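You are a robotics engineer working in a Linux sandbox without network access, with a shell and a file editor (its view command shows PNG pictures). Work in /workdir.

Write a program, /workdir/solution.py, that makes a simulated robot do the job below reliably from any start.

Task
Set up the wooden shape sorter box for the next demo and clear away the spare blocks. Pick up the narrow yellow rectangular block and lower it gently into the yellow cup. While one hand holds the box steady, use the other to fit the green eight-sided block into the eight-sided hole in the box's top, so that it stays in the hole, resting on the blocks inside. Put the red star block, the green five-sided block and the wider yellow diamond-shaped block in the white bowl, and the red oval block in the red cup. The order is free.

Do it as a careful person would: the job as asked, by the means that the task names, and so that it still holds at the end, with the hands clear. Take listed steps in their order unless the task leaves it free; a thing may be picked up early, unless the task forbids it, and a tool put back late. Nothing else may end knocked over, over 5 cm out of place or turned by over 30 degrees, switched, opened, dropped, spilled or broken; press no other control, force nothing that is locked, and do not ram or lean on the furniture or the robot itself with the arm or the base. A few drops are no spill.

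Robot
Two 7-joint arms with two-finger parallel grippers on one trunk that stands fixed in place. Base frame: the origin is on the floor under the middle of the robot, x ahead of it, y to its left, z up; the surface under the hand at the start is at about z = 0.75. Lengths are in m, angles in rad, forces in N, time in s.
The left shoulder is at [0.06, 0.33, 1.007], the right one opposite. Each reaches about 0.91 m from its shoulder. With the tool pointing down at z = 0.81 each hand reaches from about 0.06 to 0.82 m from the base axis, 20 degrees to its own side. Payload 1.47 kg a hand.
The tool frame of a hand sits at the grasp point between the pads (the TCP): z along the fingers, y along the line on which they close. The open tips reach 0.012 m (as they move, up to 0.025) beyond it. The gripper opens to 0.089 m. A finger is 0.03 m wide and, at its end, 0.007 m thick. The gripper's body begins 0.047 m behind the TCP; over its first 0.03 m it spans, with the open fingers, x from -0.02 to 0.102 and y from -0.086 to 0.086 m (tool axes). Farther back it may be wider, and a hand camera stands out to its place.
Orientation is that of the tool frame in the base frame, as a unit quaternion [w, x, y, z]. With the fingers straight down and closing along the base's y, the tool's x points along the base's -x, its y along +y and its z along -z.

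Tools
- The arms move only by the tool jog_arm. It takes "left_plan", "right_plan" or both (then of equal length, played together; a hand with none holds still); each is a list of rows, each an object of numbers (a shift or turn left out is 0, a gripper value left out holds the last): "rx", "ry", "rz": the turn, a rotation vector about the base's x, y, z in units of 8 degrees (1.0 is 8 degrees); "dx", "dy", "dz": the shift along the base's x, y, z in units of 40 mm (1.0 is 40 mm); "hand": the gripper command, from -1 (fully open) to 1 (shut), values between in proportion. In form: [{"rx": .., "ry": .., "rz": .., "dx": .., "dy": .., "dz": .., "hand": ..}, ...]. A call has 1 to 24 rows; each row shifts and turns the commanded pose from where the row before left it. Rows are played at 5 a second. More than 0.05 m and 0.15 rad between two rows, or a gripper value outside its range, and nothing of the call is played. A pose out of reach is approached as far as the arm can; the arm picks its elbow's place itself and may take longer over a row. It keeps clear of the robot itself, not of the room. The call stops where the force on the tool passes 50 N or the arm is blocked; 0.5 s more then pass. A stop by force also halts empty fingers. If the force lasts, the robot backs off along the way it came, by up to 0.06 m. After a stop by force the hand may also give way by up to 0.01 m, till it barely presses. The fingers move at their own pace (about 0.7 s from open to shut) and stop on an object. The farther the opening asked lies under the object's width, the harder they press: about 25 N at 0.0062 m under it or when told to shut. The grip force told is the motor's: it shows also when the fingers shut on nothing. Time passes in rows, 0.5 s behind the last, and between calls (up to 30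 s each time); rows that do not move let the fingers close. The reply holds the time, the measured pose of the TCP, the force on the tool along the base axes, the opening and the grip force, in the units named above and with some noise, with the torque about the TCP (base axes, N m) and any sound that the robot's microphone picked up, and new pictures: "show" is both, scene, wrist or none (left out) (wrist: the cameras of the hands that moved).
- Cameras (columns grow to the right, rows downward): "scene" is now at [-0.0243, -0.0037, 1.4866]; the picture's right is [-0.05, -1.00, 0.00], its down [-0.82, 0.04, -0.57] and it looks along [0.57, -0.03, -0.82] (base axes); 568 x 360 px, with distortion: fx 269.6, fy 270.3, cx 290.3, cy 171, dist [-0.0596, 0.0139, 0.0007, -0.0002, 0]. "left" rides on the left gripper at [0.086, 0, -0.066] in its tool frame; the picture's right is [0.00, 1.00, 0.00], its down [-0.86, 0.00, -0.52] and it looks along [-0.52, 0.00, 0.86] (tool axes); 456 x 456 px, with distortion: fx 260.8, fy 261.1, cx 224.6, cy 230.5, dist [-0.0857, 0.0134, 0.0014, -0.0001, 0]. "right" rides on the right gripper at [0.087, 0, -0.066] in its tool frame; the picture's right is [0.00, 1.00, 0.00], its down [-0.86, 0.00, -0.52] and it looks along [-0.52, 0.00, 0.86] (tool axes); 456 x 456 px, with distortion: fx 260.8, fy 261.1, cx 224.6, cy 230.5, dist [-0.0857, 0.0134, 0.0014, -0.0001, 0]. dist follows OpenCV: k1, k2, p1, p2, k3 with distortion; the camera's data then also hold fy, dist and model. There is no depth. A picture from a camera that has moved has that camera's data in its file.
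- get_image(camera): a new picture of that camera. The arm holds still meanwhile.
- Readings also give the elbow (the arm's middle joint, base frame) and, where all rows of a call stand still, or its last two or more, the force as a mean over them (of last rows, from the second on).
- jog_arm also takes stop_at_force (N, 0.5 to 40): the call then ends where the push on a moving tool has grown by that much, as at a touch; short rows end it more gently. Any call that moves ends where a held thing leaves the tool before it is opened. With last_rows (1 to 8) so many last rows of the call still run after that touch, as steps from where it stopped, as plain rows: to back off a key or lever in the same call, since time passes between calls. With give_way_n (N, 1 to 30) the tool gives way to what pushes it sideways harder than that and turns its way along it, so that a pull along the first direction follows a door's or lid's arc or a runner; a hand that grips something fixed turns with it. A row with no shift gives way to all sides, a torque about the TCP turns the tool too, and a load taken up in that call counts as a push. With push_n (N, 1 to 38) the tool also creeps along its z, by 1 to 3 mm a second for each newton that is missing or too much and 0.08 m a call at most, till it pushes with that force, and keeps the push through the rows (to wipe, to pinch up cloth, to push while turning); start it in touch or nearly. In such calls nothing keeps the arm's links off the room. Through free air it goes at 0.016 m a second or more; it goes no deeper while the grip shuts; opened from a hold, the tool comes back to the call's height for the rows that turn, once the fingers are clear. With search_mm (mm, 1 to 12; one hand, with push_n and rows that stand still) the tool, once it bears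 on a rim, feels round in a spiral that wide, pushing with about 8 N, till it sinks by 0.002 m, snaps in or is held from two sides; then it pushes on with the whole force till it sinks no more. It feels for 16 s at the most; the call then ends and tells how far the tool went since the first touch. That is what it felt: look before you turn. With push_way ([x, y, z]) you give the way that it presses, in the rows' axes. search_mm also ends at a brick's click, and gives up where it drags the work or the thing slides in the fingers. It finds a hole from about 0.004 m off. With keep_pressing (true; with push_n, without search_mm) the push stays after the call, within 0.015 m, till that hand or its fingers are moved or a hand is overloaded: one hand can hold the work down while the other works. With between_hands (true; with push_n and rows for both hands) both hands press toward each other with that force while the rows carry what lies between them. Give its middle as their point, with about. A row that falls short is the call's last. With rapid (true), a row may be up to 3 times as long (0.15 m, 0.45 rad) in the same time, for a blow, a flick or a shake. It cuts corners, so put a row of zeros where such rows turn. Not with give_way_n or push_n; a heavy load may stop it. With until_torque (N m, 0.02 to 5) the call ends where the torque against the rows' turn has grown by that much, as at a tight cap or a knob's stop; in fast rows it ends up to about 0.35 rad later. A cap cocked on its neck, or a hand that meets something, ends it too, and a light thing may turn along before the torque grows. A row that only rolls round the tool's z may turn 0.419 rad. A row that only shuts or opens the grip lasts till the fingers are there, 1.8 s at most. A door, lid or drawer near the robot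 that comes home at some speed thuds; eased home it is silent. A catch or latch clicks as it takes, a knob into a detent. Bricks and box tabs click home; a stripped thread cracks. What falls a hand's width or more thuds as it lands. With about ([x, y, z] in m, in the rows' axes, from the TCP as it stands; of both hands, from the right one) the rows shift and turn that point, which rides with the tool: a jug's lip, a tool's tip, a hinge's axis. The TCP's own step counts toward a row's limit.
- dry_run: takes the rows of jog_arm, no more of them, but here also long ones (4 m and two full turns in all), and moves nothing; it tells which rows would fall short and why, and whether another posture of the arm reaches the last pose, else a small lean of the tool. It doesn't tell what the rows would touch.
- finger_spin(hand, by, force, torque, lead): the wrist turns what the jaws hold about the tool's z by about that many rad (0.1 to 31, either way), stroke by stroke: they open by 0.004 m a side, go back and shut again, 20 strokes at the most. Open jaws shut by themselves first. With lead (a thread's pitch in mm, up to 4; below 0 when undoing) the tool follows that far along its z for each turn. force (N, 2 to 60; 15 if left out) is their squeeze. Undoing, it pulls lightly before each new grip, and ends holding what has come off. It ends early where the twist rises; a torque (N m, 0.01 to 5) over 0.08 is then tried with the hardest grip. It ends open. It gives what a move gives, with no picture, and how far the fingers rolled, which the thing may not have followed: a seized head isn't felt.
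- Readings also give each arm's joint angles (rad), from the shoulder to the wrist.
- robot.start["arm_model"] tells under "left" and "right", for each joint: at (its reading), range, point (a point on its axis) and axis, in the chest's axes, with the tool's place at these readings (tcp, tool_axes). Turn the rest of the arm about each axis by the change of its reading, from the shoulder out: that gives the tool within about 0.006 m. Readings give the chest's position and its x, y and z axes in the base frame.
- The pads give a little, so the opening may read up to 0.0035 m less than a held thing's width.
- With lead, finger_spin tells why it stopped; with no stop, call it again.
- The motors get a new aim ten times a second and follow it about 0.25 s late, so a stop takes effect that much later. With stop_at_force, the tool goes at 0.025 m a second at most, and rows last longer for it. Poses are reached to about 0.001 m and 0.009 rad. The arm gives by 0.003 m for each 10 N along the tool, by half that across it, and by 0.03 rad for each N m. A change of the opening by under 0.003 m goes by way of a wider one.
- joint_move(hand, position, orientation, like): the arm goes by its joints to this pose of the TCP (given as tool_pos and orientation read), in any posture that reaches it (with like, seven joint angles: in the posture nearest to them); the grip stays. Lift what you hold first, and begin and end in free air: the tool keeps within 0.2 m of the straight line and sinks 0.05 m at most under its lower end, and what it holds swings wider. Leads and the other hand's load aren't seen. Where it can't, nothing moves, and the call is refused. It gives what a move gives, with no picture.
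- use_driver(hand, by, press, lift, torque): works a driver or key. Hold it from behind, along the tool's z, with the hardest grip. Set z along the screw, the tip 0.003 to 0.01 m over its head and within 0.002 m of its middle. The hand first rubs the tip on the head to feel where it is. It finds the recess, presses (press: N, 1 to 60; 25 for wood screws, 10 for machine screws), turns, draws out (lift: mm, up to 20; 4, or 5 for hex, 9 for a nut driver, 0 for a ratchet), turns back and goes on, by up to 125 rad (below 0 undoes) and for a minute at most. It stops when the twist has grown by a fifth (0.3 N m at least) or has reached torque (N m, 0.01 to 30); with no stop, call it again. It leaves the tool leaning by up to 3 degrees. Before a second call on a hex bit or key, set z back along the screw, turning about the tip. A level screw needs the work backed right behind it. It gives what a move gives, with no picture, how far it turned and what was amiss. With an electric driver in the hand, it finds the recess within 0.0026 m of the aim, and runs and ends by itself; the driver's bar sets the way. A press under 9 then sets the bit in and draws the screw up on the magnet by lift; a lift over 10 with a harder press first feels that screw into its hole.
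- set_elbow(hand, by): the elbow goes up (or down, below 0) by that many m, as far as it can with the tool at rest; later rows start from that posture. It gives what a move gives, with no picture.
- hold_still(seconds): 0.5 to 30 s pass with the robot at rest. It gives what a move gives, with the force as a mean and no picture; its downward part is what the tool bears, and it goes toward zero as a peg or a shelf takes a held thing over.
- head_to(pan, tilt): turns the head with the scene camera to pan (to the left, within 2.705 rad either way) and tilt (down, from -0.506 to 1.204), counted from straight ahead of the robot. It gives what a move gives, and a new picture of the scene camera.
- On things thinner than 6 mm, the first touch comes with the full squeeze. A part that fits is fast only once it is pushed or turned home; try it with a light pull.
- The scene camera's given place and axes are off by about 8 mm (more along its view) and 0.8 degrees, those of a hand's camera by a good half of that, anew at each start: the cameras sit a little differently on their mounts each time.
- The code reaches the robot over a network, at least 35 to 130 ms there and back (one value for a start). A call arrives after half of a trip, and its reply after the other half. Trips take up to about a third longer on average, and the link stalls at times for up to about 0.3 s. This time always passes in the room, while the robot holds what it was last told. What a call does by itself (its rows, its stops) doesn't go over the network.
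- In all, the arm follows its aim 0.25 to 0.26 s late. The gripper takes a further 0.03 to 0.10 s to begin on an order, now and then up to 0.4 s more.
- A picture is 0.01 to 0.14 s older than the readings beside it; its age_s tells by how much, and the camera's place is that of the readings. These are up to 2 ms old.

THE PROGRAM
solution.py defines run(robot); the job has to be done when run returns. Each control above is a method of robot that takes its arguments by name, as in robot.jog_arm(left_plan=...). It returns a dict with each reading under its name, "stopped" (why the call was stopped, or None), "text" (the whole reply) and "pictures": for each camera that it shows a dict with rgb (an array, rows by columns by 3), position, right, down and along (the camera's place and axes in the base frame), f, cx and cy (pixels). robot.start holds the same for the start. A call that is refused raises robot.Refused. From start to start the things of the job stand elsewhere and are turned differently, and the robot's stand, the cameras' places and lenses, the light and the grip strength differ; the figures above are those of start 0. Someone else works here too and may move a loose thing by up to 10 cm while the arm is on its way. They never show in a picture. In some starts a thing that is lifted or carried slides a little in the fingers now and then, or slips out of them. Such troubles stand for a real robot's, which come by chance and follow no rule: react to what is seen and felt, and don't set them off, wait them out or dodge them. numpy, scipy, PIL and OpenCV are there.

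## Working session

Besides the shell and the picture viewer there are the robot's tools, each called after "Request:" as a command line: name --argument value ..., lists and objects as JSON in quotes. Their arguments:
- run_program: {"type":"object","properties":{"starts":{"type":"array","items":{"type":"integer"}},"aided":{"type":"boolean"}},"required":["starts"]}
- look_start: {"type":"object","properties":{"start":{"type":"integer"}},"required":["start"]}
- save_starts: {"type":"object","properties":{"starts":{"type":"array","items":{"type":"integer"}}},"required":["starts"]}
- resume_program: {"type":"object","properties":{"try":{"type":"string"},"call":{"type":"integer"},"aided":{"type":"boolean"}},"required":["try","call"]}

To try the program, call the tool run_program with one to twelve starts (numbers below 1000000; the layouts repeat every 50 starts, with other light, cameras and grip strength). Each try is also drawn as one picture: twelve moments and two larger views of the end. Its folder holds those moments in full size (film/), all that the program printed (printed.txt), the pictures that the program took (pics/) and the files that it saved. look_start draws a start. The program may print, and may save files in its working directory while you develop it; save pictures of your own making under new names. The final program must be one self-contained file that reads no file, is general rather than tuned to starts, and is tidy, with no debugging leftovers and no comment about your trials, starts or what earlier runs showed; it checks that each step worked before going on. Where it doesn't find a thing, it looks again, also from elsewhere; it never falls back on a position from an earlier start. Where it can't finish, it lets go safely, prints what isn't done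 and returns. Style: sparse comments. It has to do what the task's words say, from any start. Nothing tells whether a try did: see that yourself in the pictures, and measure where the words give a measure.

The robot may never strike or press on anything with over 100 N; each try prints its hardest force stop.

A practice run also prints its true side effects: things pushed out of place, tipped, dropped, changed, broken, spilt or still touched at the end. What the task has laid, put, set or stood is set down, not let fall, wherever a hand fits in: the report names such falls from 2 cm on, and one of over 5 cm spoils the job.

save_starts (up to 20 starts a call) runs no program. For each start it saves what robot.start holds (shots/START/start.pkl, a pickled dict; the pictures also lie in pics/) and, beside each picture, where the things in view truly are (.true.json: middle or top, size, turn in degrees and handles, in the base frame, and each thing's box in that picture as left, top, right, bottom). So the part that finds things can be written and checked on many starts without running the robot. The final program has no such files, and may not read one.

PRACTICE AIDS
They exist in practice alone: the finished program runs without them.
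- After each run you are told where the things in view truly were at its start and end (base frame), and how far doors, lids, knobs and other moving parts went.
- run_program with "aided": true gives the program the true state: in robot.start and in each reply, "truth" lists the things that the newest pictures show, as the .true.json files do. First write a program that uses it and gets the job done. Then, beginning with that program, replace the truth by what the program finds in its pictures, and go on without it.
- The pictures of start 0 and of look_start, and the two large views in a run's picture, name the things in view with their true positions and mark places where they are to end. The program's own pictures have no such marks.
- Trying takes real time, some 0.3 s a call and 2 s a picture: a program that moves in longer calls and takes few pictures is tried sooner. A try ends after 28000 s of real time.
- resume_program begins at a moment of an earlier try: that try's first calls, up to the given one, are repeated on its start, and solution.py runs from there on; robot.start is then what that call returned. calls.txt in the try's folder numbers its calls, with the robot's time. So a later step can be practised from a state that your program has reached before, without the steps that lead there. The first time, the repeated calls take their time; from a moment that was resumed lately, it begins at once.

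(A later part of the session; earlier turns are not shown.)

```bash
cd /workdir && sed -n 1,520p solution.py
```

```text
"""Shape sorter job: clear the spare blocks into the cups and the bowl, and seat the octagon in its hole."""
import contextlib
import copy
import itertools

import cv2
import numpy as np
from scipy.ndimage import map_coordinates
from scipy.spatial.transform import Rotation

TABLE = 0.75
UP = np.array([0.0, 0.0, 1.0])


def turn(vectors):
    vectors = np.array(vectors, float)
    return Rotation.from_rotvec(vectors.reshape(-1, 3)).as_matrix().reshape(vectors.shape + (3,))


def about_z(angle):
    return turn(np.multiply.outer(angle, UP))


def wrap(angle, period=2 * np.pi):
    return (angle + period / 2) % period - period / 2


def heading(angle):
    return np.stack([np.cos(angle), np.sin(angle)], -1)


def bearing(vectors):
    return np.arctan2(vectors[..., 1], vectors[..., 0])


def norm(vectors):
    return np.linalg.norm(vectors, axis=-1)


def unit(vectors):
    return vectors / np.maximum(norm(vectors), 1e-9)[..., None]


def dot(a, b):
    return (a * b).sum(-1)


def excess(value, limit, scale):
    """A cost that is nothing up to the limit and one at scale beyond it."""
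    return np.maximum((value - limit) / scale, 0) ** 2


def at_height(points, z):
    points = np.asarray(points, float)
    return np.concatenate([points[..., :2], np.full(points.shape[:-1] + (1,), z)], -1)


def ring(count, radii, phase=0.0):
    return heading(phase + np.arange(count) * 2 * np.pi / count) * np.resize(radii, count)[:, None]


def along_lines(starts, ends, spacing):
    counts = np.maximum(1, np.round(norm(ends - starts) / spacing)).astype(int)
    which = np.repeat(np.arange(len(starts)), counts)
    share = np.concatenate([(np.arange(n) + 0.5) / n for n in counts])
    ways = (ends - starts)[which]
    return starts[which] + share[:, None] * ways, unit(ways), which


# ---------------------------------------------------------------- the things

class Shape:
    """A prism or cone about its own z.

    grips: the directions in which the pads close on it; faces: the sides that it can lie on;
    cavity: the radii and heights of a vessel's inside."""

    def __init__(self, colour, outline, period=0.0, grips=(), faces=(0,), height=0.04, taper=1.0, cavity=None):
        self.colour, self.outline, self.period, self.height, self.cavity = colour, outline, period, height, cavity
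        self.radius = norm(outline).max()
        self.grips = np.r_[at_height(heading(np.array(grips, float)), 0), [UP]]
        self.top, self.foot = at_height(outline, height / 2), at_height(outline * taper, -height / 2)
        self.corners = np.r_[self.top, self.foot]
        self.next = np.roll(np.arange(len(outline)), -1)
        self.sides = unit(np.cross(self.foot - self.top, self.top[self.next] - self.top))
        self.convex = cv2.isContourConvex(outline.astype(np.float32))
        downs = [self.sides[face] if self.convex else self.sides[face] + self.sides[face + 1] for face in faces]
        self.lying = [turn([0, np.pi / 2, 0]) @ about_z(-bearing(down)) for down in downs]

    def edges(self, eye, spacing):
        """Points, directions and silhouette flags of the edges that are seen from eye (own frame).

        A block's sides mirror the room at a glancing angle, and the bowl's outside takes on the table's colour."""
        facing, glancing = dot(unit(eye - self.top), self.sides), 0.0 if self.cavity else 0.33
        side, lines = facing > 0, []
        for loop, sign in ((self.top, 1), (self.foot, -1)):
            faced = sign * eye[2] > self.height / 2
            for i in np.flatnonzero((facing > glancing) | faced):
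                lines.append((*(loop[i], loop[self.next[i]])[::sign if faced else -sign], side[i] != faced))
        for i in np.flatnonzero((side != np.roll(side, 1)) & (facing.max() > glancing)):
            lines.append((*(self.top[i], self.foot[i])[::1 if side[i] else -1], True))
        if self.colour == "white":
            lines = [(a, b, True) for a, b in zip(self.top, self.top[self.next])]
        elif self.cavity:
            lip = at_height(unit(self.outline) * self.cavity[0][-1], self.height / 2)
            lines = [line for line in lines if line[2]] + [(a, b, False) for a, b in zip(lip, lip[self.next])]
        starts, ends, outer = map(np.array, zip(*lines))
        points, ways, which = along_lines(starts, ends, spacing)
        outer = outer[which]
        if self.convex:
            return points, ways, outer
        toward = unit(eye - points)
        seen = ~self.contains(points[:, None] + np.arange(0.003, 0.05, 0.004)[:, None] * toward[:, None]).any(1)
        beside = points + 0.0015 * np.cross(ways, toward)
        outer &= ~self.contains(beside[:, None] - np.arange(0, 0.06, 0.003)[:, None] * toward[:, None]).any(1)
        return points[seen], ways[seen], outer[seen]

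    def contains(self, points):
        count = len(self.outline)
        i = np.floor((bearing(points) - bearing(self.outline[0])) / (2 * np.pi) * count).astype(int) % count
        return (dot(points - self.top[i], self.sides[i]) < 0) & (np.abs(points[..., 2]) < self.height / 2)


SQUARE = ring(4, np.sqrt(2), np.pi / 4)
QUARTER, FIFTH, EIGHTH = np.pi / 2, 2 * np.pi / 5, np.pi / 4
SHAPES = {
    "box": Shape("wood", SQUARE * [0.071, 0.07], height=0.143),
    "bowl": Shape("white", ring(40, 0.069), height=0.056, taper=0.55,
                  cavity=([0.028, 0.04, 0.05, 0.059, 0.066], [0.007, 0.011, 0.019, 0.032, 0.056])),
    "yellow cup": Shape("yellow", ring(32, 0.035), height=0.059, taper=0.88, cavity=([0.028, 0.0325], [0.004, 0.059])),
    "red cup": Shape("red", ring(32, 0.0398), height=0.062, taper=0.89, cavity=([0.032, 0.0372], [0.004, 0.062])),
    "rectangle": Shape("yellow", SQUARE * [0.0115, 0.0185], np.pi, [0, QUARTER], faces=(0, 1)),
    "oval": Shape("red", ring(24, 1, -np.pi / 24) * [0.015, 0.022], np.pi, [0, QUARTER]),
    "diamond": Shape("yellow", ring(4, [0.0238, 0.0195]), np.pi, [0.884, -0.884], faces=(0, 1)),
    "star": Shape("red", ring(10, [0.0206, 0.0108], QUARTER), FIFTH, QUARTER + np.arange(5) * FIFTH),
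    "pentagon": Shape("green", ring(5, 0.0189, QUARTER), FIFTH, QUARTER + np.arange(5) * FIFTH),
    "octagon": Shape("green", ring(8, 0.0175, EIGHTH / 2), EIGHTH, np.arange(4) * EIGHTH),
}
GOALS = {"rectangle": "yellow cup", "oval": "red cup", "diamond": "bowl", "star": "bowl", "pentagon": "bowl",
         "octagon": "box"}
CUPS = ("yellow cup", "red cup")
VESSELS = ("bowl", *CUPS)
HOLDERS = ("box", *VESSELS)
BOX_TOP = TABLE + SHAPES["box"].height
SEAT = BOX_TOP - 0.036  # the top of the blocks under the eight-sided hole
HOLE = np.array([-0.0279, -0.0315])
HOLES = [ring(8, 0.0194, EIGHTH / 2) + HOLE, SQUARE * 0.0154 + [-0.029, 0.0291],
         ring(10, [0.0243, 0.0115], 0.481) + [0.0282, 0.0092]]


class Thing:
    """A shape at a pose; score tells how well it matched its picture, spread how far off it may be."""

    def __init__(self, name, centre, axes=np.eye(3), score=0.0, spread=0.003):
        self.name, self.shape = name, SHAPES[name]
        self.centre, self.axes, self.score, self.spread = np.array(centre, float), axes, score, spread
        self.corners = self.to_base(self.shape.corners)
        self.bottom, self.top = self.corners[:, 2].min(), self.corners[:, 2].max()

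    @classmethod
    def resting(cls, name, place, axes=np.eye(3), level=TABLE, score=0.0):
        return cls(name, at_height(place, level - (SHAPES[name].corners @ axes[2]).min()), axes, score)

    @property
    def sure(self):
        return self.score > (0.55 if self.name == "box" else 0.68 if self.name in VESSELS else 0.33)

    @property
    def upright(self):
        return abs(self.axes[2, 2]) > 0.8

    def to_base(self, points):
        return points @ self.axes.T + self.centre

    def to_own(self, points):
        return (points - self.centre) @ self.axes

    def moved(self, shift, spin=(0, 0, 0)):
        return Thing(self.name, self.centre + shift, turn(spin) @ self.axes, self.score, self.spread)

    def beside(self, points):
        ways = ring(16, 1, bearing(self.axes[:, 0 if self.upright else 2]))
        return (points[..., :2] @ ways.T - (self.corners[:, :2] @ ways.T).max(0)).max(-1)

    def floor(self, points):
        if self.shape.cavity:
            return TABLE + np.interp(norm(points[..., :2] - self.centre[:2]), *self.shape.cavity)
        return self.top

    def room(self, points, entered=False):
        """How far points are from this thing, taken as a column; an entered vessel is hollow."""
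        side, above = self.beside(points), points[..., 2] - self.top
        if self.shape.cavity:
            inner = np.interp(points[..., 2] - TABLE, *self.shape.cavity[::-1])
            side = np.where(entered, np.maximum(inner - norm(points[..., :2] - self.centre[:2]), side - 0.03), side)
        return np.where((side > 0) & (above > 0), np.hypot(side, above), np.maximum(side, above))


# ---------------------------------------------------------------- seeing

CELL = 0.003
GRID = np.stack(np.meshgrid(np.arange(0.15, 1.0, CELL), np.arange(-0.66, 0.6, CELL), indexing="ij"), -1)
ON_LEVEL = np.diag([0.004, 0.004, 0, 0, 0, 0.15])[[0, 1, 5]]
TILTING = np.diag([0.004, 0.004, 0.002, 0.1, 0.1, 0.15])
HOLE_EDGES = along_lines(*(at_height(np.concatenate([np.roll(hole, step, 0) for hole in HOLES]), (BOX_TOP - TABLE) / 2)
                           for step in (1, 0)), 0.0035)[:2]


def disc(radius):
    size = 2 * int(round(radius)) + 1
    return cv2.getStructuringElement(cv2.MORPH_ELLIPSE, (size, size))


def sample(image, pixels):
    return map_coordinates(image, [pixels[..., 1], pixels[..., 0]], order=1, mode="nearest")


def pixel_at(image, pixels):
    index = (pixels + 0.5).astype(int)
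    return image[index[..., 1].clip(0, image.shape[0] - 1), index[..., 0].clip(0, image.shape[1] - 1)]


def mean_under(image, kernel):
    return cv2.filter2D(image, -1, kernel.astype(np.float32) / kernel.sum(), borderType=cv2.BORDER_CONSTANT)


def shifts_within(reach, step):
    line = np.arange(-np.ceil(reach / step), np.ceil(reach / step) + 1) * step
    return np.stack(np.meshgrid(line, line), -1).reshape(-1, 1, 2)


def best_of(things):
    return max(things, key=lambda thing: thing.score, default=None)


def camera_pose(picture):
    return np.array(picture["position"], float), np.array([picture[key] for key in ("right", "down", "along")]).T


class Camera:
    """A lens at a pose; mount corrects that pose (shift and turn, in the camera's own axes)."""

    def __init__(self, lens, origin, axes, mount):
        self.origin, self.axes = origin + axes @ mount[:3], axes @ turn(mount[3:])
        self.focal, self.middle = np.array([lens["f"], lens["fy"]]), np.array([lens["cx"], lens["cy"]])
        self.dist = np.array(lens["dist"], float)

    def project(self, points):
        local = (points - self.origin) @ self.axes
        x, y = np.moveaxis(np.clip(local[..., :2] / np.maximum(local[..., 2:], 1e-3), -2, 2), -1, 0)
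        k1, k2, p1, p2, k3 = self.dist
        r = x * x + y * y
        gain = 1 + r * (k1 + r * (k2 + r * k3))
        bent = [x * gain + 2 * p1 * x * y + p2 * (r + 2 * x * x), y * gain + p1 * (r + 2 * y * y) + 2 * p2 * x * y]
        return np.stack(bent, -1) * self.focal + self.middle

    def project_edges(self, points, ways):
        """Pixels, and the normals that point out of an outline that runs anticlockwise as seen."""
        pixels = self.project(points)
        return pixels, unit(self.project(points + 1e-3 * ways) - pixels)[..., ::-1] * [-1, 1]

    def on_level(self, pixel, z):
        flat = cv2.undistortPoints(((pixel - self.middle) / self.focal).reshape(1, 1, 2), np.eye(3), self.dist)
        ray = self.axes @ np.r_[flat[0, 0], 1]
        return self.origin + ray * (z - self.origin[2]) / min(ray[2], -1e-3)

    def scale(self, point):
        return self.focal[0] / max((point - self.origin) @ self.axes[:, 2], 0.05)

    def spread(self, point):
        return 0.02 * norm(point - self.origin)


class View(Camera):
    """A picture with its colour masks; blind marks what the hands and nearer things hide."""

    def __init__(self, picture, mount, hand_parts=()):
        super().__init__(picture, *camera_pose(picture), mount)
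        self.rgb = cv2.GaussianBlur(picture["rgb"].astype(np.float32), (0, 0), 0.6)
        self.light = self.rgb[..., :2].mean(2)
        self.blind = self.hands = self.silhouette(hand_parts, 3)
        self.level = 0.0
        hue, sat, val = cv2.split(cv2.cvtColor(self.rgb / 255, cv2.COLOR_RGB2HSV))
        hue = (hue + 20) % 360 - 20
        beyond_wood = sat > np.interp(hue, [26, 29, 35, 41, 50, 58], [1.1, 0.9, 0.74, 0.6, 0.5, 0.38])
        masks = {
            "red": (hue < 16) & (sat > np.interp(val, [0.3, 0.8], [0.55, 0.2])) & (val > 0.15),
            "yellow": (hue < 64) & beyond_wood & (val > 0.2),
            "green": ((hue > np.where(val < 0.6, 55, 72)) & (hue < 176) & (val > 0.1)
                      & (sat > np.interp(val, [0.25, 0.6], [0.4, 0.15]))),
            "white": np.interp(sat, [0.2, 0.31], [1, 0]) * np.interp(val, [0.25, 0.4], [0, 1]),
        }
        self.masks = {colour: mask.astype(np.float32) for colour, mask in masks.items()}
        gx, gy = (cv2.Sobel(self.rgb, -1, dx, 1 - dx, scale=1 / 8) for dx in (1, 0))
        self.tensor = np.dstack([dot(gx, gx), dot(gx, gy), dot(gy, gy)])

    def silhouette(self, bodies, grow=0):
        mask = np.zeros(self.light.shape, np.uint8)
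        for corners in bodies:
            if ((corners - self.origin) @ self.axes[:, 2]).min() > 0.005:
                cv2.fillConvexPoly(mask, cv2.convexHull(np.round(self.project(corners)).astype(np.int32)), 1)
        return cv2.dilate(mask, disc(grow)) > 0

    def hide(self, things):
        self.blind = self.hands | self.silhouette([thing.corners for thing in things], 2)

    def into(self, holder):
        """This view as it looks into a vessel or onto the box, where only the upper part of a block shows."""
        view = copy.copy(self)
        view.blind, view.level = self.hands, BOX_TOP
        view.masks = {**self.masks, holder.shape.colour: 0 * self.light}
        if holder.name in VESSELS:
            view.blind = self.hands | ~self.silhouette([holder.to_base(holder.shape.top * [0.88, 0.88, 1])])
            view.level = TABLE + 0.015
        return view

    def shows(self, pixels):
        inside = ((pixels > 3) & (pixels < np.array(self.blind.shape[::-1]) - 4)).all(-1)
        return inside & ~pixel_at(self.blind, pixels)

    def edges_of(self, thing):
        if thing.name == "box":
            return (*HOLE_EDGES, None)
        edges = thing.shape.edges(thing.to_own(self.origin), max(0.002, 4 / self.scale(thing.centre)))
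        above = thing.to_base(edges[0])[:, 2] > min(self.level, thing.top - 0.003)
        return tuple(part[above] for part in edges)

    def trace(self, thing, edges):
        return self.project_edges(thing.to_base(edges[0]), edges[1] @ thing.axes.T)

    def shown(self, thing):
        """The share of a thing's outline that this view would show; a glancing view counts for nothing."""
        if unit(self.origin - at_height(thing.centre, thing.top))[2] < 0.3:
            return 0.0
        return self.shows(self.trace(thing, self.edges_of(thing))[0]).mean()

    def filled(self, thing):
        place = self.silhouette([thing.corners]) & ~self.blind
        return (self.masks.get(thing.shape.colour, 0) * place).sum() / max(place.sum(), 1)

    def from_above(self, image, z):
        pixels = self.project(at_height(GRID, z)).astype(np.float32)
        return cv2.remap(image * ~self.blind, pixels[..., 0], pixels[..., 1], cv2.INTER_LINEAR)

    def change_across(self, pixels, normals):
        """The squared change of colour across the normals, and in all."""
        xx, xy, yy = np.moveaxis(pixel_at(self.tensor, pixels), -1, 0)
        nx, ny = normals[..., 0], normals[..., 1]
        return xx * nx * nx + 2 * xy * nx * ny + yy * ny * ny, xx + yy

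    def rate(self, pixels, normals, outer, colour, edginess, for_colour):
        """The mean over an outline of edginess, plus for_colour where its colour is inside and not outside."""
        inside, outside = (pixel_at(self.masks[colour], pixels + step * normals) for step in (-2.5, 2.5))
        value = edginess + for_colour * np.where(outer, inside - 2 * outside, inside)
        weight = np.where(outer, 1.0, 0.6)
        seen = weight * self.shows(pixels)
        return dot(value, seen) / np.maximum(seen.sum(-1), 0.35 * weight.sum())

    def agreement(self, pixels, normals, outer, colour):
        across, total = self.change_across(pixels, normals)
        strength = np.sqrt(np.maximum(2 * across - total, 0))
        return self.rate(pixels, normals, outer, colour, strength / (strength + 8), 0.25)

    def likeness(self, pixels, normals, outer, colour):
        """A strict score, which tells like shapes apart."""
        across, total = self.change_across(pixels, normals)
        offsets, strength = nearest_edges(self.rgb, pixels, normals, 2)
        edginess = np.exp(-offsets ** 2) * (across / (total + 2)) ** 6 * strength / (strength + 10)
        return self.rate(pixels, normals, outer, colour, edginess, 0.15)


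def nearest_edges(image, pixels, normals, reach):
    """The clearest edge within reach along each normal: its offset and strength. In grey, rising edges only."""
    offsets = np.arange(-reach - 1, reach + 1.01, 0.5)
    lines = pixels[:, None] + offsets[:, None] * normals[:, None]
    aside = (normals[:, ::-1] * [1, -1])[:, None]
    planes = np.moveaxis(np.atleast_3d(image), -1, 0)
    profile = np.stack([sum(sample(plane, lines + k * aside) for k in (-1, 0, 1)) / 3 for plane in planes], -1)
    step = profile[:, 3:] - profile[:, :-3]
    step = step[..., 0] if image.ndim == 2 else norm(step)
    offsets = offsets[:-3] + 0.75
    best = np.clip((step * np.exp(-0.5 * (offsets / reach) ** 2)).argmax(1), 1, len(offsets) - 2)
    a, b, c = (step[np.arange(len(step)), best + k] for k in (-1, 0, 1))
    return offsets[best] + 0.5 * np.clip(0.5 * (a - c) / np.minimum(a - 2 * b + c, -1e-6), -1, 1), b


def lock_on(image, shows, model, freedoms, reaches, start=0.0):
    """The shift and turn x that lay model(x) -> (pixels, normals) on the picture's edges, and the share that fits.

    Each row of freedoms is a likely shift and turn."""
    x = np.zeros(len(freedoms)) + start
    for reach in reaches:
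        pixels, normals = model(x @ freedoms)
        offsets, strength = nearest_edges(image, pixels, normals, reach)
        seen = shows(pixels)
        weight = seen * np.clip(strength / 24, 0, 1) * (strength > 8)
        slopes = np.stack([dot(model(x @ freedoms + step / 100)[0] - pixels, normals) * 100 for step in freedoms], 1)
        change, miss = np.zeros(len(x)), offsets
        for _ in range(6):
            weighted = slopes.T * (weight / (1 + (miss / (0.35 * reach)) ** 2))
            change = np.linalg.solve(weighted @ slopes + np.eye(len(x)), weighted @ offsets - x)
            miss = offsets - slopes @ change
        x = x + change
    return x @ freedoms, np.sum((weight > 0) & (np.abs(miss) < 1)) / max(seen.sum(), 0.25 * len(seen))


def rising_shift(image, shows, pixels, normals, reach):
    shifts = shifts_within(reach, 1.5)
    inside, outside = (pixel_at(image, pixels + shifts + step * normals) for step in (-1.5, 1.5))
    return shifts[dot(np.clip(outside - inside, -40, 40), shows(pixels + shifts)).argmax(), 0]


def slide(view, thing, reach):
    edges = view.edges_of(thing)
    pixels, normals = view.trace(thing, edges)
    anchor = at_height(thing.centre, BOX_TOP) if thing.name == "box" else thing.centre
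    reach *= view.scale(anchor)
    if thing.name == "box":
        shift, score = rising_shift(view.light, view.shows, pixels, normals, reach), 0.0
    else:
        shifts = shifts_within(reach, np.clip(reach / 6, 1, 3))
        scores = view.agreement(pixels + shifts, normals, edges[2], thing.shape.colour)
        shift, score = shifts[scores.argmax(), 0], scores.max()
    return Thing(thing.name, thing.centre + view.on_level(view.project(anchor) + shift, anchor[2]) - anchor,
                 thing.axes, score)


def refine(view, thing, freedoms=ON_LEVEL):
    """The thing, fitted to the picture's edges and scored; the box goes by the holes in its top."""
    image = view.light if thing.name == "box" else view.rgb
    if thing.name in VESSELS:
        freedoms = freedoms[:2]
    for reaches in ((4, 3), (2, 1.5)):
        edges = view.edges_of(thing)
        x, share = lock_on(image, view.shows, lambda x: view.trace(thing.moved(x[:3], x[3:]), edges), freedoms, reaches)
        thing = thing.moved(x[:3], x[3:])
    if thing.name == "box":
        thing.score = share
    else:
        rate = view.agreement if thing.name in VESSELS else view.likeness
        thing.score = rate(*view.trace(thing, edges), edges[2], thing.shape.colour)
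    thing.spread = view.spread(thing.centre)
    return thing


def fit_block(view, name, place, level, freedoms=ON_LEVEL):
    shape, fits = SHAPES[name], []
    for lying, rest in enumerate([np.eye(3)] + shape.lying):
        period = np.pi if lying else shape.period
        yaws = np.linspace(0, period, int(np.ceil(period / 0.16)), endpoint=False)
        tries = [slide(view, Thing.resting(name, place, about_z(yaw) @ rest, level), 0.014) for yaw in yaws]
        for thing in sorted(tries, key=lambda t: -t.score)[:2 if lying else 3]:
            fits.append(refine(view, thing, freedoms))
            fits[-1].score -= 0.04 * bool(lying)
        if best_of(fits).score > 0.6:
            break
    return best_of(fits)


def fit_held(view, block, taken, tool):
    """A held block, which may have slid between the pads; a swing from how it was taken needs clearer evidence."""
    def plausibility(fit):
        return fit.score - 6 * abs((fit.centre - taken.centre) @ x) - 0.25 * np.linalg.norm(fit.axes - taken.axes)

    x, y, z = tool.T
    freedoms = np.array([[*0.002 * x, 0, 0, 0], [*0.002 * z, 0, 0, 0], [*0.0005 * y, 0, 0, 0],
                         [0, 0, 0, *0.03 * y], [0, 0, 0, *0.03 * z], [0, 0, 0, *0.01 * x]])
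    shifts = (shifts_within(0.012, 0.0015) + [0, 0.004]) @ np.array([x, z])
    tries = []
    for swing in np.linspace(-0.6, 0.6, 13):
        swung = block.moved(0, swing * y)
        points, ways, outer = view.edges_of(swung)
        outlines = view.project_edges(swung.to_base(points) + shifts, ways @ swung.axes.T)
        scores = view.agreement(*outlines, outer, block.shape.colour)
        tries.append(Thing(block.name, swung.centre + shifts[scores.argmax(), 0], swung.axes, scores.max()))
    kept = refine(view, block, freedoms)
    slid = [refine(view, thing, freedoms) for thing in sorted(tries, key=plausibility, reverse=True)[:3]]
    return max([kept, *slid], key=lambda fit: plausibility(fit) + 0.04 * (fit is kept))


def find_vessel(view, name):
    shape = SHAPES[name]
    filling = np.max([view.masks[SHAPES[each].colour] for each in SHAPES if name in (each, GOALS.get(each))], 0)
    rim, foot = (view.from_above(filling, TABLE + z) for z in (shape.height, 0.01))
    own = view.from_above(view.masks[shape.colour], TABLE + shape.height)
    around = disc((shape.radius + 0.016) / CELL)
    cv2.circle(around, (len(around) // 2,) * 2, int((shape.radius + 0.006) / CELL), 0, -1)
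    fill = (mean_under(0.4 * rim + 0.3 * own, disc(0.92 * shape.radius / CELL)) - 0.5 * mean_under(own, around)
            + 0.3 * mean_under(foot, disc(0.8 * norm(shape.foot[0, :2]) / CELL)))
    fill[np.abs(GRID[..., 1]) > 0.6] = 0
    fits = []
    while fill.max() > 0.3 and len(fits) < 3:
        place = GRID[np.unravel_index(fill.argmax(), fill.shape)]
        fill[norm(GRID - place) < shape.radius] = 0
        fits.append(refine(view, slide(view, Thing.resting(name, place), 0.014)))
    return best_of(fit for fit in fits if view.shown(fit) > 0.6)


def find_box(view):
    """The likeliest box in the picture, by the holes in its top."""
    top = view.from_above(view.rgb[..., 1:].mean(2), BOX_TOP)
    plate = cv2.morphologyEx(top, cv2.MORPH_CLOSE, disc(0.024 / CELL))
    dark = np.clip((plate - top) / (0.35 * plate + 1), 0, 1) * (plate > 110)
    half = int(0.09 / CELL)

    def stencil(polygons, yaw):
        image = np.zeros((2 * half + 1,) * 2, np.uint8)
        for polygon in polygons:
            cells = (polygon @ about_z(yaw)[:2, :2].T / CELL + half)[:, ::-1]
            cv2.fillPoly(image, [np.round(cells * 16).astype(np.int32)], 1, shift=4)
        return image

    tries = []
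    for yaw in np.arange(0, 2 * np.pi, np.pi / 24):
        holes = stencil(HOLES, yaw)
        wood = stencil([SQUARE * 0.062], yaw) & (1 - holes)
        score = mean_under(dark, holes) - mean_under(np.maximum(dark, top < 80), wood)
        tries.append(Thing.resting("box", GRID[np.unravel_index(score.argmax(), score.shape)], about_z(yaw),
                                   score=score.max()))
    tries = [box for box in sorted(tries, key=lambda t: -t.score)[:6] if box.score > 0.15]
```

```bash
cd /workdir && sed -n 520,1040p solution.py
```

```text
    tries = [box for box in sorted(tries, key=lambda t: -t.score)[:6] if box.score > 0.15]
    fits = [refine(view, slide(view, box, 0.008)) for box in tries]
    return best_of(fit for fit in fits if view.shown(fit) > 0.7)


def find_patches(mask):
    mask = cv2.morphologyEx(mask.astype(np.uint8), cv2.MORPH_CLOSE, disc(1))
    mask = cv2.morphologyEx(mask, cv2.MORPH_OPEN, disc(1))
    contours = cv2.findContours(mask, cv2.RETR_EXTERNAL, cv2.CHAIN_APPROX_NONE)[0]
    moments = [cv2.moments(cv2.convexHull(contour)) for contour in contours]
    return [(np.array([m["m10"], m["m01"]]) / m["m00"], m["m00"]) for m in moments if m["m00"] > 12]


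# ---------------------------------------------------------------- what stands where

class World:
    """The things as last seen. A thing that is not where it was is forgotten till a picture shows it again.

    stowed: the blocks in their goals, kept in the goal's frame so that they move with it;
    done: the names of those that a picture has shown there."""

    def __init__(self):
        self.things, self.stowed, self.last_seen, self.done, self.held = {}, {}, {}, set(), None

    def missing(self):
        return [name for name in SHAPES if name not in {*self.things, *self.stowed, self.held}]

    def contents(self, goal):
        holder = self.things.get(goal)
        return [Thing(name, holder.to_base(block.centre), holder.axes @ block.axes)
                for name, block in self.stowed.items() if holder and GOALS[name] == goal]

    def obstacles(self):
        return [*self.things.values(), *self.contents("bowl"), *self.contents("box")]

    def stow(self, block, seen=True):
        if seen:
            self.done.add(block.name)
        holder = self.things[GOALS[block.name]]
        self.things.pop(block.name, None)
        self.stowed[block.name] = Thing(block.name, holder.to_own(block.centre), holder.axes.T @ block.axes)

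    def holder_of(self, block):
        holders = (self.things[name] for name in HOLDERS if name in self.things)
        return next((holder for holder in holders if holder.beside(block.centre) < 0), None)

    def level(self, holder, place):
        if not holder:
            return TABLE
        under = [block for block in self.contents(holder.name) if holder.name in CUPS or block.beside(place) < -0.005]
        return max([holder.floor(place)] + [block.top for block in under])

    def in_goal(self, block):
        holder = self.holder_of(block)
        return bool(holder) and holder.name == GOALS[block.name] and block.bottom < holder.top - 0.02

    def in_front(self, view, thing):
        def distance(other):
            return norm(other.centre[:2] - view.origin[:2])

        holder = self.holder_of(thing) if thing.name in GOALS else None
        if holder and holder.name == "box":
            return []
        others = [other for other in self.obstacles() if other.name != thing.name and other is not holder]
        if thing.name == "box":
            return [other for other in others if other.top > BOX_TOP]
        return [other for other in others if distance(other) < distance(thing) and thing.beside(other.centre) > 0]

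    def see(self, view):
        self.last_seen.update({name: thing.centre for name, thing in self.things.items()})
        for name in HOLDERS:
            if name in self.things:
                self.check(view, self.things[name])
        self.find_holders(view)
        for name in GOALS:
            if name in self.things:
                self.check(view, self.things[name])
        for colour in ("yellow", "red", "green") if "box" in self.things else ():
            if any(SHAPES[name].colour == colour for name in self.missing() if name in GOALS):
                self.find_blocks(view, colour)

    def find_holders(self, view):
        """Looks for the box and the vessels that are missing; a block thought to stand in their place is forgotten."""
        for name in (name for name in HOLDERS if name not in self.things):
            view.hide([self.things["box"]] if "box" in self.things else [])
            found = find_box(view) if name == "box" else find_vessel(view, name)
            if found and found.sure:
                self.things = {key: thing for key, thing in self.things.items()
                               if key in HOLDERS or found.beside(thing.centre) > 0.008}
                self.things[name] = found

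    def check(self, view, thing):
        view.hide(self.in_front(view, thing))
        shown, spread = view.shown(thing), view.spread(thing.centre)
        if shown < (0.6 if thing.name in GOALS else 0.35):
            return
        holder = self.holder_of(thing) if thing.name in GOALS else None
        fit = best_of(refine(view, start, TILTING if holder and holder.name == "bowl" else ON_LEVEL)
                      for start in (thing, slide(view, thing, thing.spread + spread)))
        if thing.name in GOALS and shown > 0.8 and spread < 0.005 < thing.spread:
            del self.things[thing.name]
            self.identify(view, thing.shape.colour, [(fit.centre if fit.sure else thing.centre, holder)])
        elif fit.sure:
            if spread < 1.25 * thing.spread or norm(fit.centre - thing.centre) > 0.6 * (spread + thing.spread):
                self.things[thing.name] = fit
        elif shown > (0.85 if thing.name in GOALS else 0.5) and spread < max(0.008, 1.25 * thing.spread):
            if spread < 0.006 or view.filled(thing) < 0.4:
                del self.things[thing.name]

    def find_blocks(self, view, colour):
        known = [thing.corners for thing in self.obstacles() if thing.shape.colour == colour]
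        explained = view.hands | view.silhouette(known, 4)
        box = self.things.get("box")
        if box:
            top = box.corners[:4]
            explained |= view.silhouette([box.corners], 2) & ~view.silhouette([np.r_[top, top + 0.04 * UP]])
            explained |= view.silhouette([box.to_base(at_height(hole, box.shape.height / 2)) for hole in HOLES], 1)
        holders = [self.things[name] for name in HOLDERS if name in self.things]
        for pixel, area in find_patches((view.masks[colour] > 0) & ~explained):
            places = []
            for holder in [None, *holders]:
                place = view.on_level(pixel, self.level(holder, holder and holder.centre) + 0.024)
                if holder:
                    borne = holder.beside(place) < 0.005
                else:
                    borne = all(other.beside(place) > 0 for other in holders)
                within = 0.15 < place[0] < 1.0 and abs(place[1]) < 0.62
                if borne and within and 0.00015 < area / view.scale(place) ** 2 < 0.005:
                    places.append((place, holder))
            self.identify(view, colour, places)

    def identify(self, view, colour, places):
        """Names the block of a colour at one of the places; of two claims to a name, the clearer one keeps it."""
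        names = [name for name in GOALS if SHAPES[name].colour == colour and name not in {*self.stowed, self.held}]
        free = [name for name in names if name not in self.things]
        fits = []
        for (place, holder), name in itertools.product(places, names if free else []):
            level = self.level(holder, place)
            view.hide(self.in_front(view, Thing.resting(name, place, level=level)))
            fit = fit_block(view, name, place, level, TILTING if holder and holder.name == "bowl" else ON_LEVEL)
            taken = any(other.beside(fit.centre) < 0 for other in self.obstacles() if other.name in GOALS)
            if fit.sure and view.shown(fit) > 0.6 and not taken:
                fits.append(fit)
        for fit in sorted(fits, key=lambda thing: -thing.score):
            rival = self.things.get(fit.name)
            if rival and fit.score - 30 * fit.spread < rival.score - 30 * rival.spread:
                continue
            if rival:
                self.things[free[0]] = Thing(free[0], rival.centre, rival.axes, 0.0, 0.012)
            self.things[fit.name] = fit
            return

    def find_in_goal(self, view, name):
        goal = self.things[GOALS[name]]
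        inner = view.into(goal)
        if goal.name == "box":
            hole = goal.to_base(at_height(HOLE, 0))
            tries = (Thing.resting(name, hole, goal.axes, SEAT + up) for up in np.arange(0, 0.037, 0.003))
            fit = best_of(refine(inner, block, 0.1 * ON_LEVEL) for block in tries)
            face = view.silhouette([fit.corners[:8]]) & ~view.hands
            if np.maximum(view.masks["green"], view.masks["white"])[face].sum() <= 0.6 * face.sum():
                return None
        elif goal.name == "bowl":
            patches = find_patches((view.masks[SHAPES[name].colour] > 0) & ~inner.blind)
            pixel, area = max(patches, key=lambda patch: patch[1], default=(None, 0))
            if area / view.scale(goal.centre) ** 2 < 0.0003:
                return None
            place = view.on_level(pixel, TABLE + 0.038)
            level = goal.floor(place) + 0.003
            fit = fit_block(inner, name, place, level, TILTING)
            return fit if fit.sure else Thing.resting(name, place, level=level)
        else:
            fit = fit_block(inner, name, goal.centre, goal.floor(goal.centre))
        return fit if fit.sure else None

    def review(self, view, goal):
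        """Notes where the blocks in a goal have come to rest; one that isn't seen there is missing again."""
        for block in self.contents(goal):
            found = self.find_in_goal(view, block.name)
            if found:
                self.stow(found)
            else:
                self.last_seen[block.name] = block.centre
                self.done.discard(block.name)
                del self.stowed[block.name]


# ---------------------------------------------------------------- the arms
# A pose is [x, y, z, yaw, lean x, lean y]: the tool points down with its camera toward yaw, then leans.

SHOULDER = {"left": np.array([0.06, 0.33, 1.007]), "right": np.array([0.06, -0.33, 1.007])}
UPPER_ARM, FOREARM, WRIST_OFFSET, HAND_LENGTH = 0.2977, 0.3512, 0.076, 0.247
WIDEST, GRASP_PLAY, RELEASE_PLAY, LEAST_PLAY = 0.089, 0.016, 0.005, 0.0033
RISE = np.array([0.0, 0.0, 1.0, 0.0, 0.0, 0.0])
BOX_CORNERS = np.array(list(itertools.product((0, 1), repeat=3)))


class Setback(Exception):
    pass


class NotFound(Setback):
    pass


def tool_axes(poses):
    return turn(np.cross(at_height(poses[..., 4:], 0), UP)) @ about_z(poses[..., 3]) * [1, -1, -1]


def poses_from(side, positions, axes, roll=0.0):
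    """Poses whose yaw lies within half a turn of the arm's own bearing plus roll."""
    z = axes[..., 2]
    lean = unit(z[..., :2]) * np.arccos(np.clip(-z[..., 2:], -1, 1))
    yaw = bearing((turn(np.cross(UP, at_height(lean, 0))) @ axes)[..., 0])
    near = bearing(positions - HAND_LENGTH * z - SHOULDER[side]) + roll
    return np.concatenate([positions, (near + wrap(yaw - near))[..., None], lean], -1)


def posture(side, poses):
    """The span from shoulder to wrist, the wrist's bend, the hand's roll and the arm's joints, with the elbow up."""
    x, _, z = np.moveaxis(tool_axes(poses), -1, 0)
    flange = poses[..., :3] - HAND_LENGTH * z - SHOULDER[side]
    out = unit(flange - dot(flange, z)[..., None] * z)
    wrist = flange - WRIST_OFFSET * out
    span = norm(wrist)
    fold = np.arccos(np.clip((span ** 2 + FOREARM ** 2 - UPPER_ARM ** 2) / (2 * span * FOREARM), -1, 1))
    slope = (np.arcsin(wrist[..., 2] / span) - fold)[..., None]
    from_elbow, forearm = (np.cos(s) * unit(at_height(wrist, 0)) + np.sin(s) * UP for s in (slope, slope - 0.22))
    roll = np.arctan2(dot(np.cross(x, forearm), z), dot(forearm, x))
    joints = np.array([0 * wrist, wrist - FOREARM * from_elbow, wrist, flange, flange + 0.08 * z]) + SHOULDER[side]
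    return span, dot(forearm, out), np.maximum(np.abs(roll), np.abs(poses[..., 3] - bearing(flange))), joints


def strain(side, poses):
    span, bend, roll, _ = posture(side, poses)
    cost = (excess(span, 0.61, 0.03) + excess(span, 0.633, 0.006) + excess(span, 0.28, -0.06)
            + excess(bend, 0.55, -0.25) + excess(roll, 0, 3) + excess(roll, 2, 0.5))
    return np.where((span < 0.644) & (span > 0.18) & (bend > 0.15) & (roll < 2.7), cost, np.inf)


def within_reach(side, pose):
    pose = np.array(pose, float)
    while posture(side, pose)[0] > 0.642 and norm(pose[4:]) < 1.1:
        pose[4:] += 0.02 * unit((pose[:3] - SHOULDER[side])[:2])
    return pose


def tip_length(opening):
    return np.sqrt(0.055 ** 2 - (opening / 2 - 0.0095) ** 2) - 0.0305


def fingers_edge(axes):
    """The way from the tool's middle to where its shut fingertips would touch a level surface."""
    return tip_length(0) * axes[..., 2] - 0.015 * np.clip(axes[..., 2:, 0] / 0.1, -1, 1) * axes[..., 0]


def gripper_boxes(opening):
    """Low and high corners of boxes round the fingers (six), their links (two), the body, camera and wrist."""
    w, t = opening / 2, tip_length(opening)
    finger = np.array([[(-0.015, w, t - 0.018), (0.015, w + 0.007, t)],
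                       [(-0.015, w, t - 0.04), (0.015, w + 0.0115, t - 0.018)],
                       [(-0.017, w, t - 0.054), (0.017, w + 0.02, t - 0.04)],
                       [(-0.019, 0.6 * w, -0.077), (0.019, w + 0.042, t - 0.054)]])
    both = np.stack([finger, np.sort(finger * [1, -1, 1], 1)], 1).reshape(-1, 2, 3)
    return np.r_[both, [[(-0.04, -0.06, -0.15), (0.04, 0.06, -0.07)], [(0.02, -0.045, -0.12), (0.105, 0.045, -0.047)],
                        [(-0.045, -0.045, -0.3), (0.045, 0.045, -0.15)]]]


def gripper_points(opening):
    points, margins = [], []
    for i, (low, high) in enumerate(gripper_boxes(opening)):
        counts = np.ceil((high - low) / ([0.015, 0.02, 0.006] if i < 6 else 0.03)).astype(int) + 1
        grid = np.array(list(itertools.product(*(np.linspace(0, 1, n) for n in counts))))
        grid = grid[(grid % 1 == 0).sum(1) >= 2]
        points.append(low + grid * (high - low))
        margins.append(np.full(len(grid), 0.0 if i < 6 else 0.008))
    return np.concatenate(points), np.concatenate(margins)


def carry_to(poses, points):
    return points @ np.swapaxes(tool_axes(poses), -1, -2) + poses[..., None, :3]


def arm_balls(side, poses, opening):
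    w, joints = opening / 2, posture(side, poses)[3]
    half = np.array([(0, w + 0.004, 0.012, 0.016), (0, w + 0.006, -0.012, 0.017), (0, w + 0.018, -0.04, 0.027),
                     (0, w + 0.018, -0.065, 0.027), (0, 0.022, -0.095, 0.046), (0, 0.022, -0.13, 0.046),
                     (0.07, 0.015, -0.08, 0.042)])
    gripper = np.r_[half, half * [1, -1, 1, 1]]
    links = np.concatenate([np.linspace(a, b, n + 1, axis=-2)[..., 1:, :]
                            for a, b, n in zip(joints, joints[1:], (5, 7, 1, 2))], -2)
    return np.concatenate([carry_to(poses, gripper[:, :3]), links], -2), np.r_[gripper[:, 3], np.full(15, 0.06)]


def room_between(first, second):
    gaps = norm(first[0][..., None, :] - second[0][..., None, :, :]) - first[1][:, None] - second[1]
    return gaps.min((-1, -2))


def waypoints(route, step):
    poses = [route[0]]
    for a, b in zip(route, route[1:]):
        count = int(np.ceil(max(norm((b - a)[:3]) / step, norm((b - a)[3:]) / 0.13, 1e-6)))
        poses += list(np.linspace(a, b, count + 1)[1:])
    return np.array(poses)


def finger_edges(opening):
    """Points and directions of the open fingertips' outline, as the hand's own camera sees it."""
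    w, t = opening / 2, tip_length(opening) - 0.0014
    starts = 0.001 * np.array([(15, 7.2, -14), (15, 6.6, 0), (12, -0.5, -0.3), (-13.7, -0.5, -4)]) + [0, w, t]
    ends = 0.001 * np.array([(15, 7.2, -2), (15, 2, 0), (-12, -0.5, -0.3), (-13.7, -0.5, -30)]) + [0, w, t]
    return along_lines(np.r_[starts, ends * [1, -1, 1]], np.r_[ends, starts * [1, -1, 1]], 0.0015)[:2]


class Hand:
    """One arm with its gripper and camera.

    held: the block that it holds, in the tool frame; grasp: how it took that;
    aim: the pose that it is making for; shunned: aims that came to nothing;
    asked: the opening last asked for; squeeze: the grip force; support: the upward force on the tool;
    twist: how far the shoulder's two upright joints have wound up."""

    def __init__(self, robot, side):
        self.robot, self.side, self.sign = robot, side, 1 if side == "left" else -1
        self.mount, self.held, self.grasp, self.aim = np.zeros(6), None, None, np.zeros(6)
        self.seeming, self.shunned = np.zeros(3), []
        self.read(robot.start)
        self.asked = self.opening

    def read(self, reply):
        def reading(name):
            return np.array(reply[f"{self.side}_{name}"], float)

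        self.orientation, joints = reading("orientation"), reading("joint angles")
        self.axes = Rotation.from_quat(np.roll(self.orientation, -1)).as_matrix()
        self.pose = poses_from(self.side, reading("tool_pos"), self.axes, self.sign * joints[6])
        self.opening, self.squeeze = float(reading("opening")), float(reading("grip_force"))
        self.support, self.twist = reading("ft_force")[2], np.abs(joints[[0, 2]]).max()

    def play(self, rows, **options):
        reply = self.robot.jog_arm(**{f"{self.side}_plan": rows}, **options)
        self.read(reply)
        if self.held and reply["stopped"]:
            self.read(self.robot.hold_still(seconds=0.5))
        if self.held and self.opening < 0.015:
            self.held = None
            raise Setback("it slipped out of the fingers")
        return reply

    def move(self, route, step=0.04, **options):
        """Goes through the poses of a route; tells why it stopped short, if it did."""
        poses = waypoints([self.pose, *route], step)
        axes = tool_axes(poses)
        turns = Rotation.from_matrix(axes[1:] @ np.swapaxes(axes[:-1], 1, 2)).as_rotvec(degrees=True) / 8
        rows = [dict(zip(("dx", "dy", "dz", "rx", "ry", "rz"), map(float, row)))
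                for row in np.c_[np.diff(poses[:, :3], axis=0) / 0.04, turns]]
        rows.append({"dz": 0.0})
        for first in range(0, len(rows), 24):
            stopped = self.play(rows[first:first + 24], **options)["stopped"]
            if stopped:
                return stopped
            if norm((self.pose - poses[:first + 25][-1])[:3]) > 0.025:
                raise Setback(f"the {self.side} arm fell short")
        return None

    def go(self, route, tolerance=0.005, step=0.04):
        for _ in range(5):
            stopped = self.move(route, step)
            if stopped:
                raise Setback(f"the {self.side} arm was stopped: {stopped}")
            route = route[-1:]
            miss = norm((self.pose - route[0])[:3]) + 0.08 * norm((self.pose - route[0])[3:])
            if miss < tolerance:
                return
        if miss > tolerance + 0.003:
            raise Setback(f"the {self.side} arm fell short")

    def unwind(self, joints):
        with contextlib.suppress(self.robot.Refused):
            self.read(self.robot.joint_move(hand=self.side, position=self.pose[:3].tolist(),
                                            orientation=self.orientation.tolist(), like=joints))

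    def lower(self, pose, force, step=0.005):
        """Feels its way to a pose; tells whether it touched something first."""
        return self.move([pose], step, stop_at_force=force) is not None

    def grip(self, opening):
        if abs(opening - self.asked) > 0.002:
            self.asked = opening
            self.play([{"hand": float(np.clip(1 - 2 * opening / WIDEST, -1, 1))}])
            self.play([{"dz": 0.0}])

    def loosen(self, play):
        self.grip(self.opening + play)
        while self.squeeze > 5 and self.asked < self.opening + 0.01:
            self.grip(self.asked + 0.0032)

    def hold(self, block):
        self.held = Thing(block.name, (block.centre - self.pose[:3]) @ self.axes, self.axes.T @ block.axes)

    def carried(self, held=None):
        held = held or self.held
        return Thing(held.name, self.pose[:3] + self.axes @ held.centre, self.axes @ held.axes)

    def regard(self, view, level=None):
        """Notes how the block sits in the fingers. While its level is known, that shows how far off it seems."""
        fit = fit_held(view, self.carried().moved(self.axes @ self.seeming), self.carried(self.grasp.held()), self.axes)
        if fit.sure:
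            if level:
                ray = fit.centre - view.origin
                self.seeming = np.clip(ray * (fit.centre[2] - level) / ray[2], -0.005, 0.005) @ self.axes
            self.hold(fit.moved(-self.axes @ self.seeming))

    def parts(self):
        return [carry_to(self.pose, low + BOX_CORNERS * (high - low)) for low, high in gripper_boxes(self.opening)]

    def snap(self):
        return self.play([{"dz": 0.0}], show="wrist")["pictures"][self.side]

    def calibrate(self, pictures):
        """Finds how the camera sits on its mount, from pictures of the open fingers; tells whether it could."""
        origin, axes = camera_pose(pictures[-1])
        light = cv2.GaussianBlur(np.max([picture["rgb"].mean(2) for picture in pictures], 0), (0, 0), 0.6)
        edges = finger_edges(self.opening)

        def model(mount):
            camera = Camera(pictures[0], (origin - self.pose[:3]) @ self.axes, self.axes.T @ axes, mount)
            return camera.project_edges(*edges)

        def everywhere(pixels):
            return np.ones(pixels.shape[:-1], bool)

        spread, fits = np.array([0.004, 0.004, 0.01, 0.017, 0.017, 0.017]), []
        for depth, roll in itertools.product((0, -0.006, 0.006, -0.012, 0.012), (0, -0.025, 0.025)):
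            rough = np.array([0, 0, depth, 0, 0, roll])
            rough[:2] = -0.1 * rising_shift(light, everywhere, *model(rough), 24) / pictures[0]["f"]
            fits.append(lock_on(light, everywhere, model, np.diag(spread), (8, 6, 4, 2, 1.5), rough / spread))
        mount, share = max(fits, key=lambda fit: fit[1])
        if share > 0.6:
            self.mount = mount
        return share > 0.8


# ---------------------------------------------------------------- planning

PARKED = {"left": np.array([0.28, 0.5, 1.1, 0.5, 0, 0]), "right": np.array([0.28, -0.5, 1.1, -0.5, 0, 0])}
PARKED_JOINTS = [-0.2, -0.7, -0.3, 2.2, -0.2, 1.6, 0.1]
LEANS = (0.0, 0.1, 0.2, 0.3, 0.42, 0.55, -0.2, -0.4)
TALL_GEAR = np.array([0.78, 0.47]), 0.19  # the bench's far left corner, which the hands keep away from
SIDE_GEAR = -0.45, TABLE + 0.09  # and its right end, which they keep above
HOLDS = np.array([(0.054, 0.052), (0.054, -0.052), (0.025, 0.054), (0.025, -0.054), (0.057, -0.025),
                  (-0.01, 0.059), (-0.04, 0.059)])  # solid places on the box's top, in its frame
FITTING_WAIT = 0.09  # how far over its seat the octagon waits for the other hand
FREE_SPOTS = np.array(list(itertools.product(np.arange(0.42, 0.67, 0.04), np.arange(-0.28, 0.29, 0.04))))


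class Plan:
    """A pose for a hand, with the block's pose there and its width between the pads.

    A grasp also tells how the block is to rest later, and whether it goes straight to its goal;
    a pose that steadies the box tells the fitting that it goes with."""

    def __init__(self, hand, pose, cost, block=None, width=0.0, rest=None, fitting=None):
        self.hand, self.pose, self.cost, self.block, self.width = hand, pose, cost, block, width
        self.rest, self.direct, self.fitting = rest, True, fitting

    def held(self):
        axes = tool_axes(self.pose)
        return Thing(self.block.name, (self.block.centre - self.pose[:3]) @ axes, axes.T @ self.block.axes)


def cheapest(plans):
    return min((plan for plan in plans if plan and plan.cost < np.inf), key=lambda plan: plan.cost, default=None)


def apart(a, b):
    return norm((a - b)[..., :3]) + 0.15 * norm((a - b)[..., 3:])


def near_gear(points):
    beyond = np.minimum(SIDE_GEAR[0] - points[..., 1], SIDE_GEAR[1] - points[..., 2]).max(-1)
    return excess(norm(points[..., :2] - TALL_GEAR[0]).min(-1), TALL_GEAR[1], -0.05) + excess(beyond, -0.01, 0.025)


def grasps_on(hand, block):
    """Grasps from above, and for a lying block those that let a quarter turn stand it up."""
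    ways = [(way, lean, False) for way in block.shape.grips @ block.axes.T if abs(way[2]) < 0.17 for lean in LEANS]
    if not block.upright:
        ways.append((np.cross(UP, block.axes[:, 2]), -0.5, True))
    for (way, lean, erects), sign in itertools.product(ways, (1, -1)):
        way = sign * unit(at_height(way, 0))
        span = (block.corners - block.centre) @ way
        yaw = bearing(way) + QUARTER
        axes = tool_axes(np.r_[0, 0, 0, yaw, lean * heading(yaw)])
        middle = block.centre + way * (span.max() + span.min()) / 2
        if erects:
            tip = at_height(middle, max(middle[2] - 0.008, block.bottom + 0.0105))
        else:
            tip = at_height(middle, block.top) + axes[:, 2] * (0.017 if GOALS[block.name] == "bowl" else 0.014)
        pose = poses_from(hand.side, tip - axes[:, 2] * tip_length(np.ptp(span)), axes)
        end = -np.sign(block.axes[:, 2] @ axes[:, 2])
        rest = np.diag([1, end, end]) if erects or block.upright else block.axes
        yield Plan(hand, pose, 5 * lean ** 2 + np.ptp(span) / 0.02, block, np.ptp(span), rest)


class Planner:
    def __init__(self, world, hands):
        self.world, self.hands, self.known = world, hands, {}

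    def other(self, hand):
        return self.hands[hand is self.hands[0]]

    def crowding(self, hand, poses, opening, held=None, skip=None):
        local, margins = gripper_points(opening)
        own = np.ones(len(local), bool)
        if held:
            load = np.r_[held.corners, (held.corners + np.roll(held.corners, 1, 0)) / 2]
            local, margins = np.r_[local, load], np.r_[margins, np.zeros(len(load))]
            own = np.r_[own, np.zeros(len(load), bool)]
        points, joints = carry_to(poses, local), posture(hand.side, poses)[3]
```

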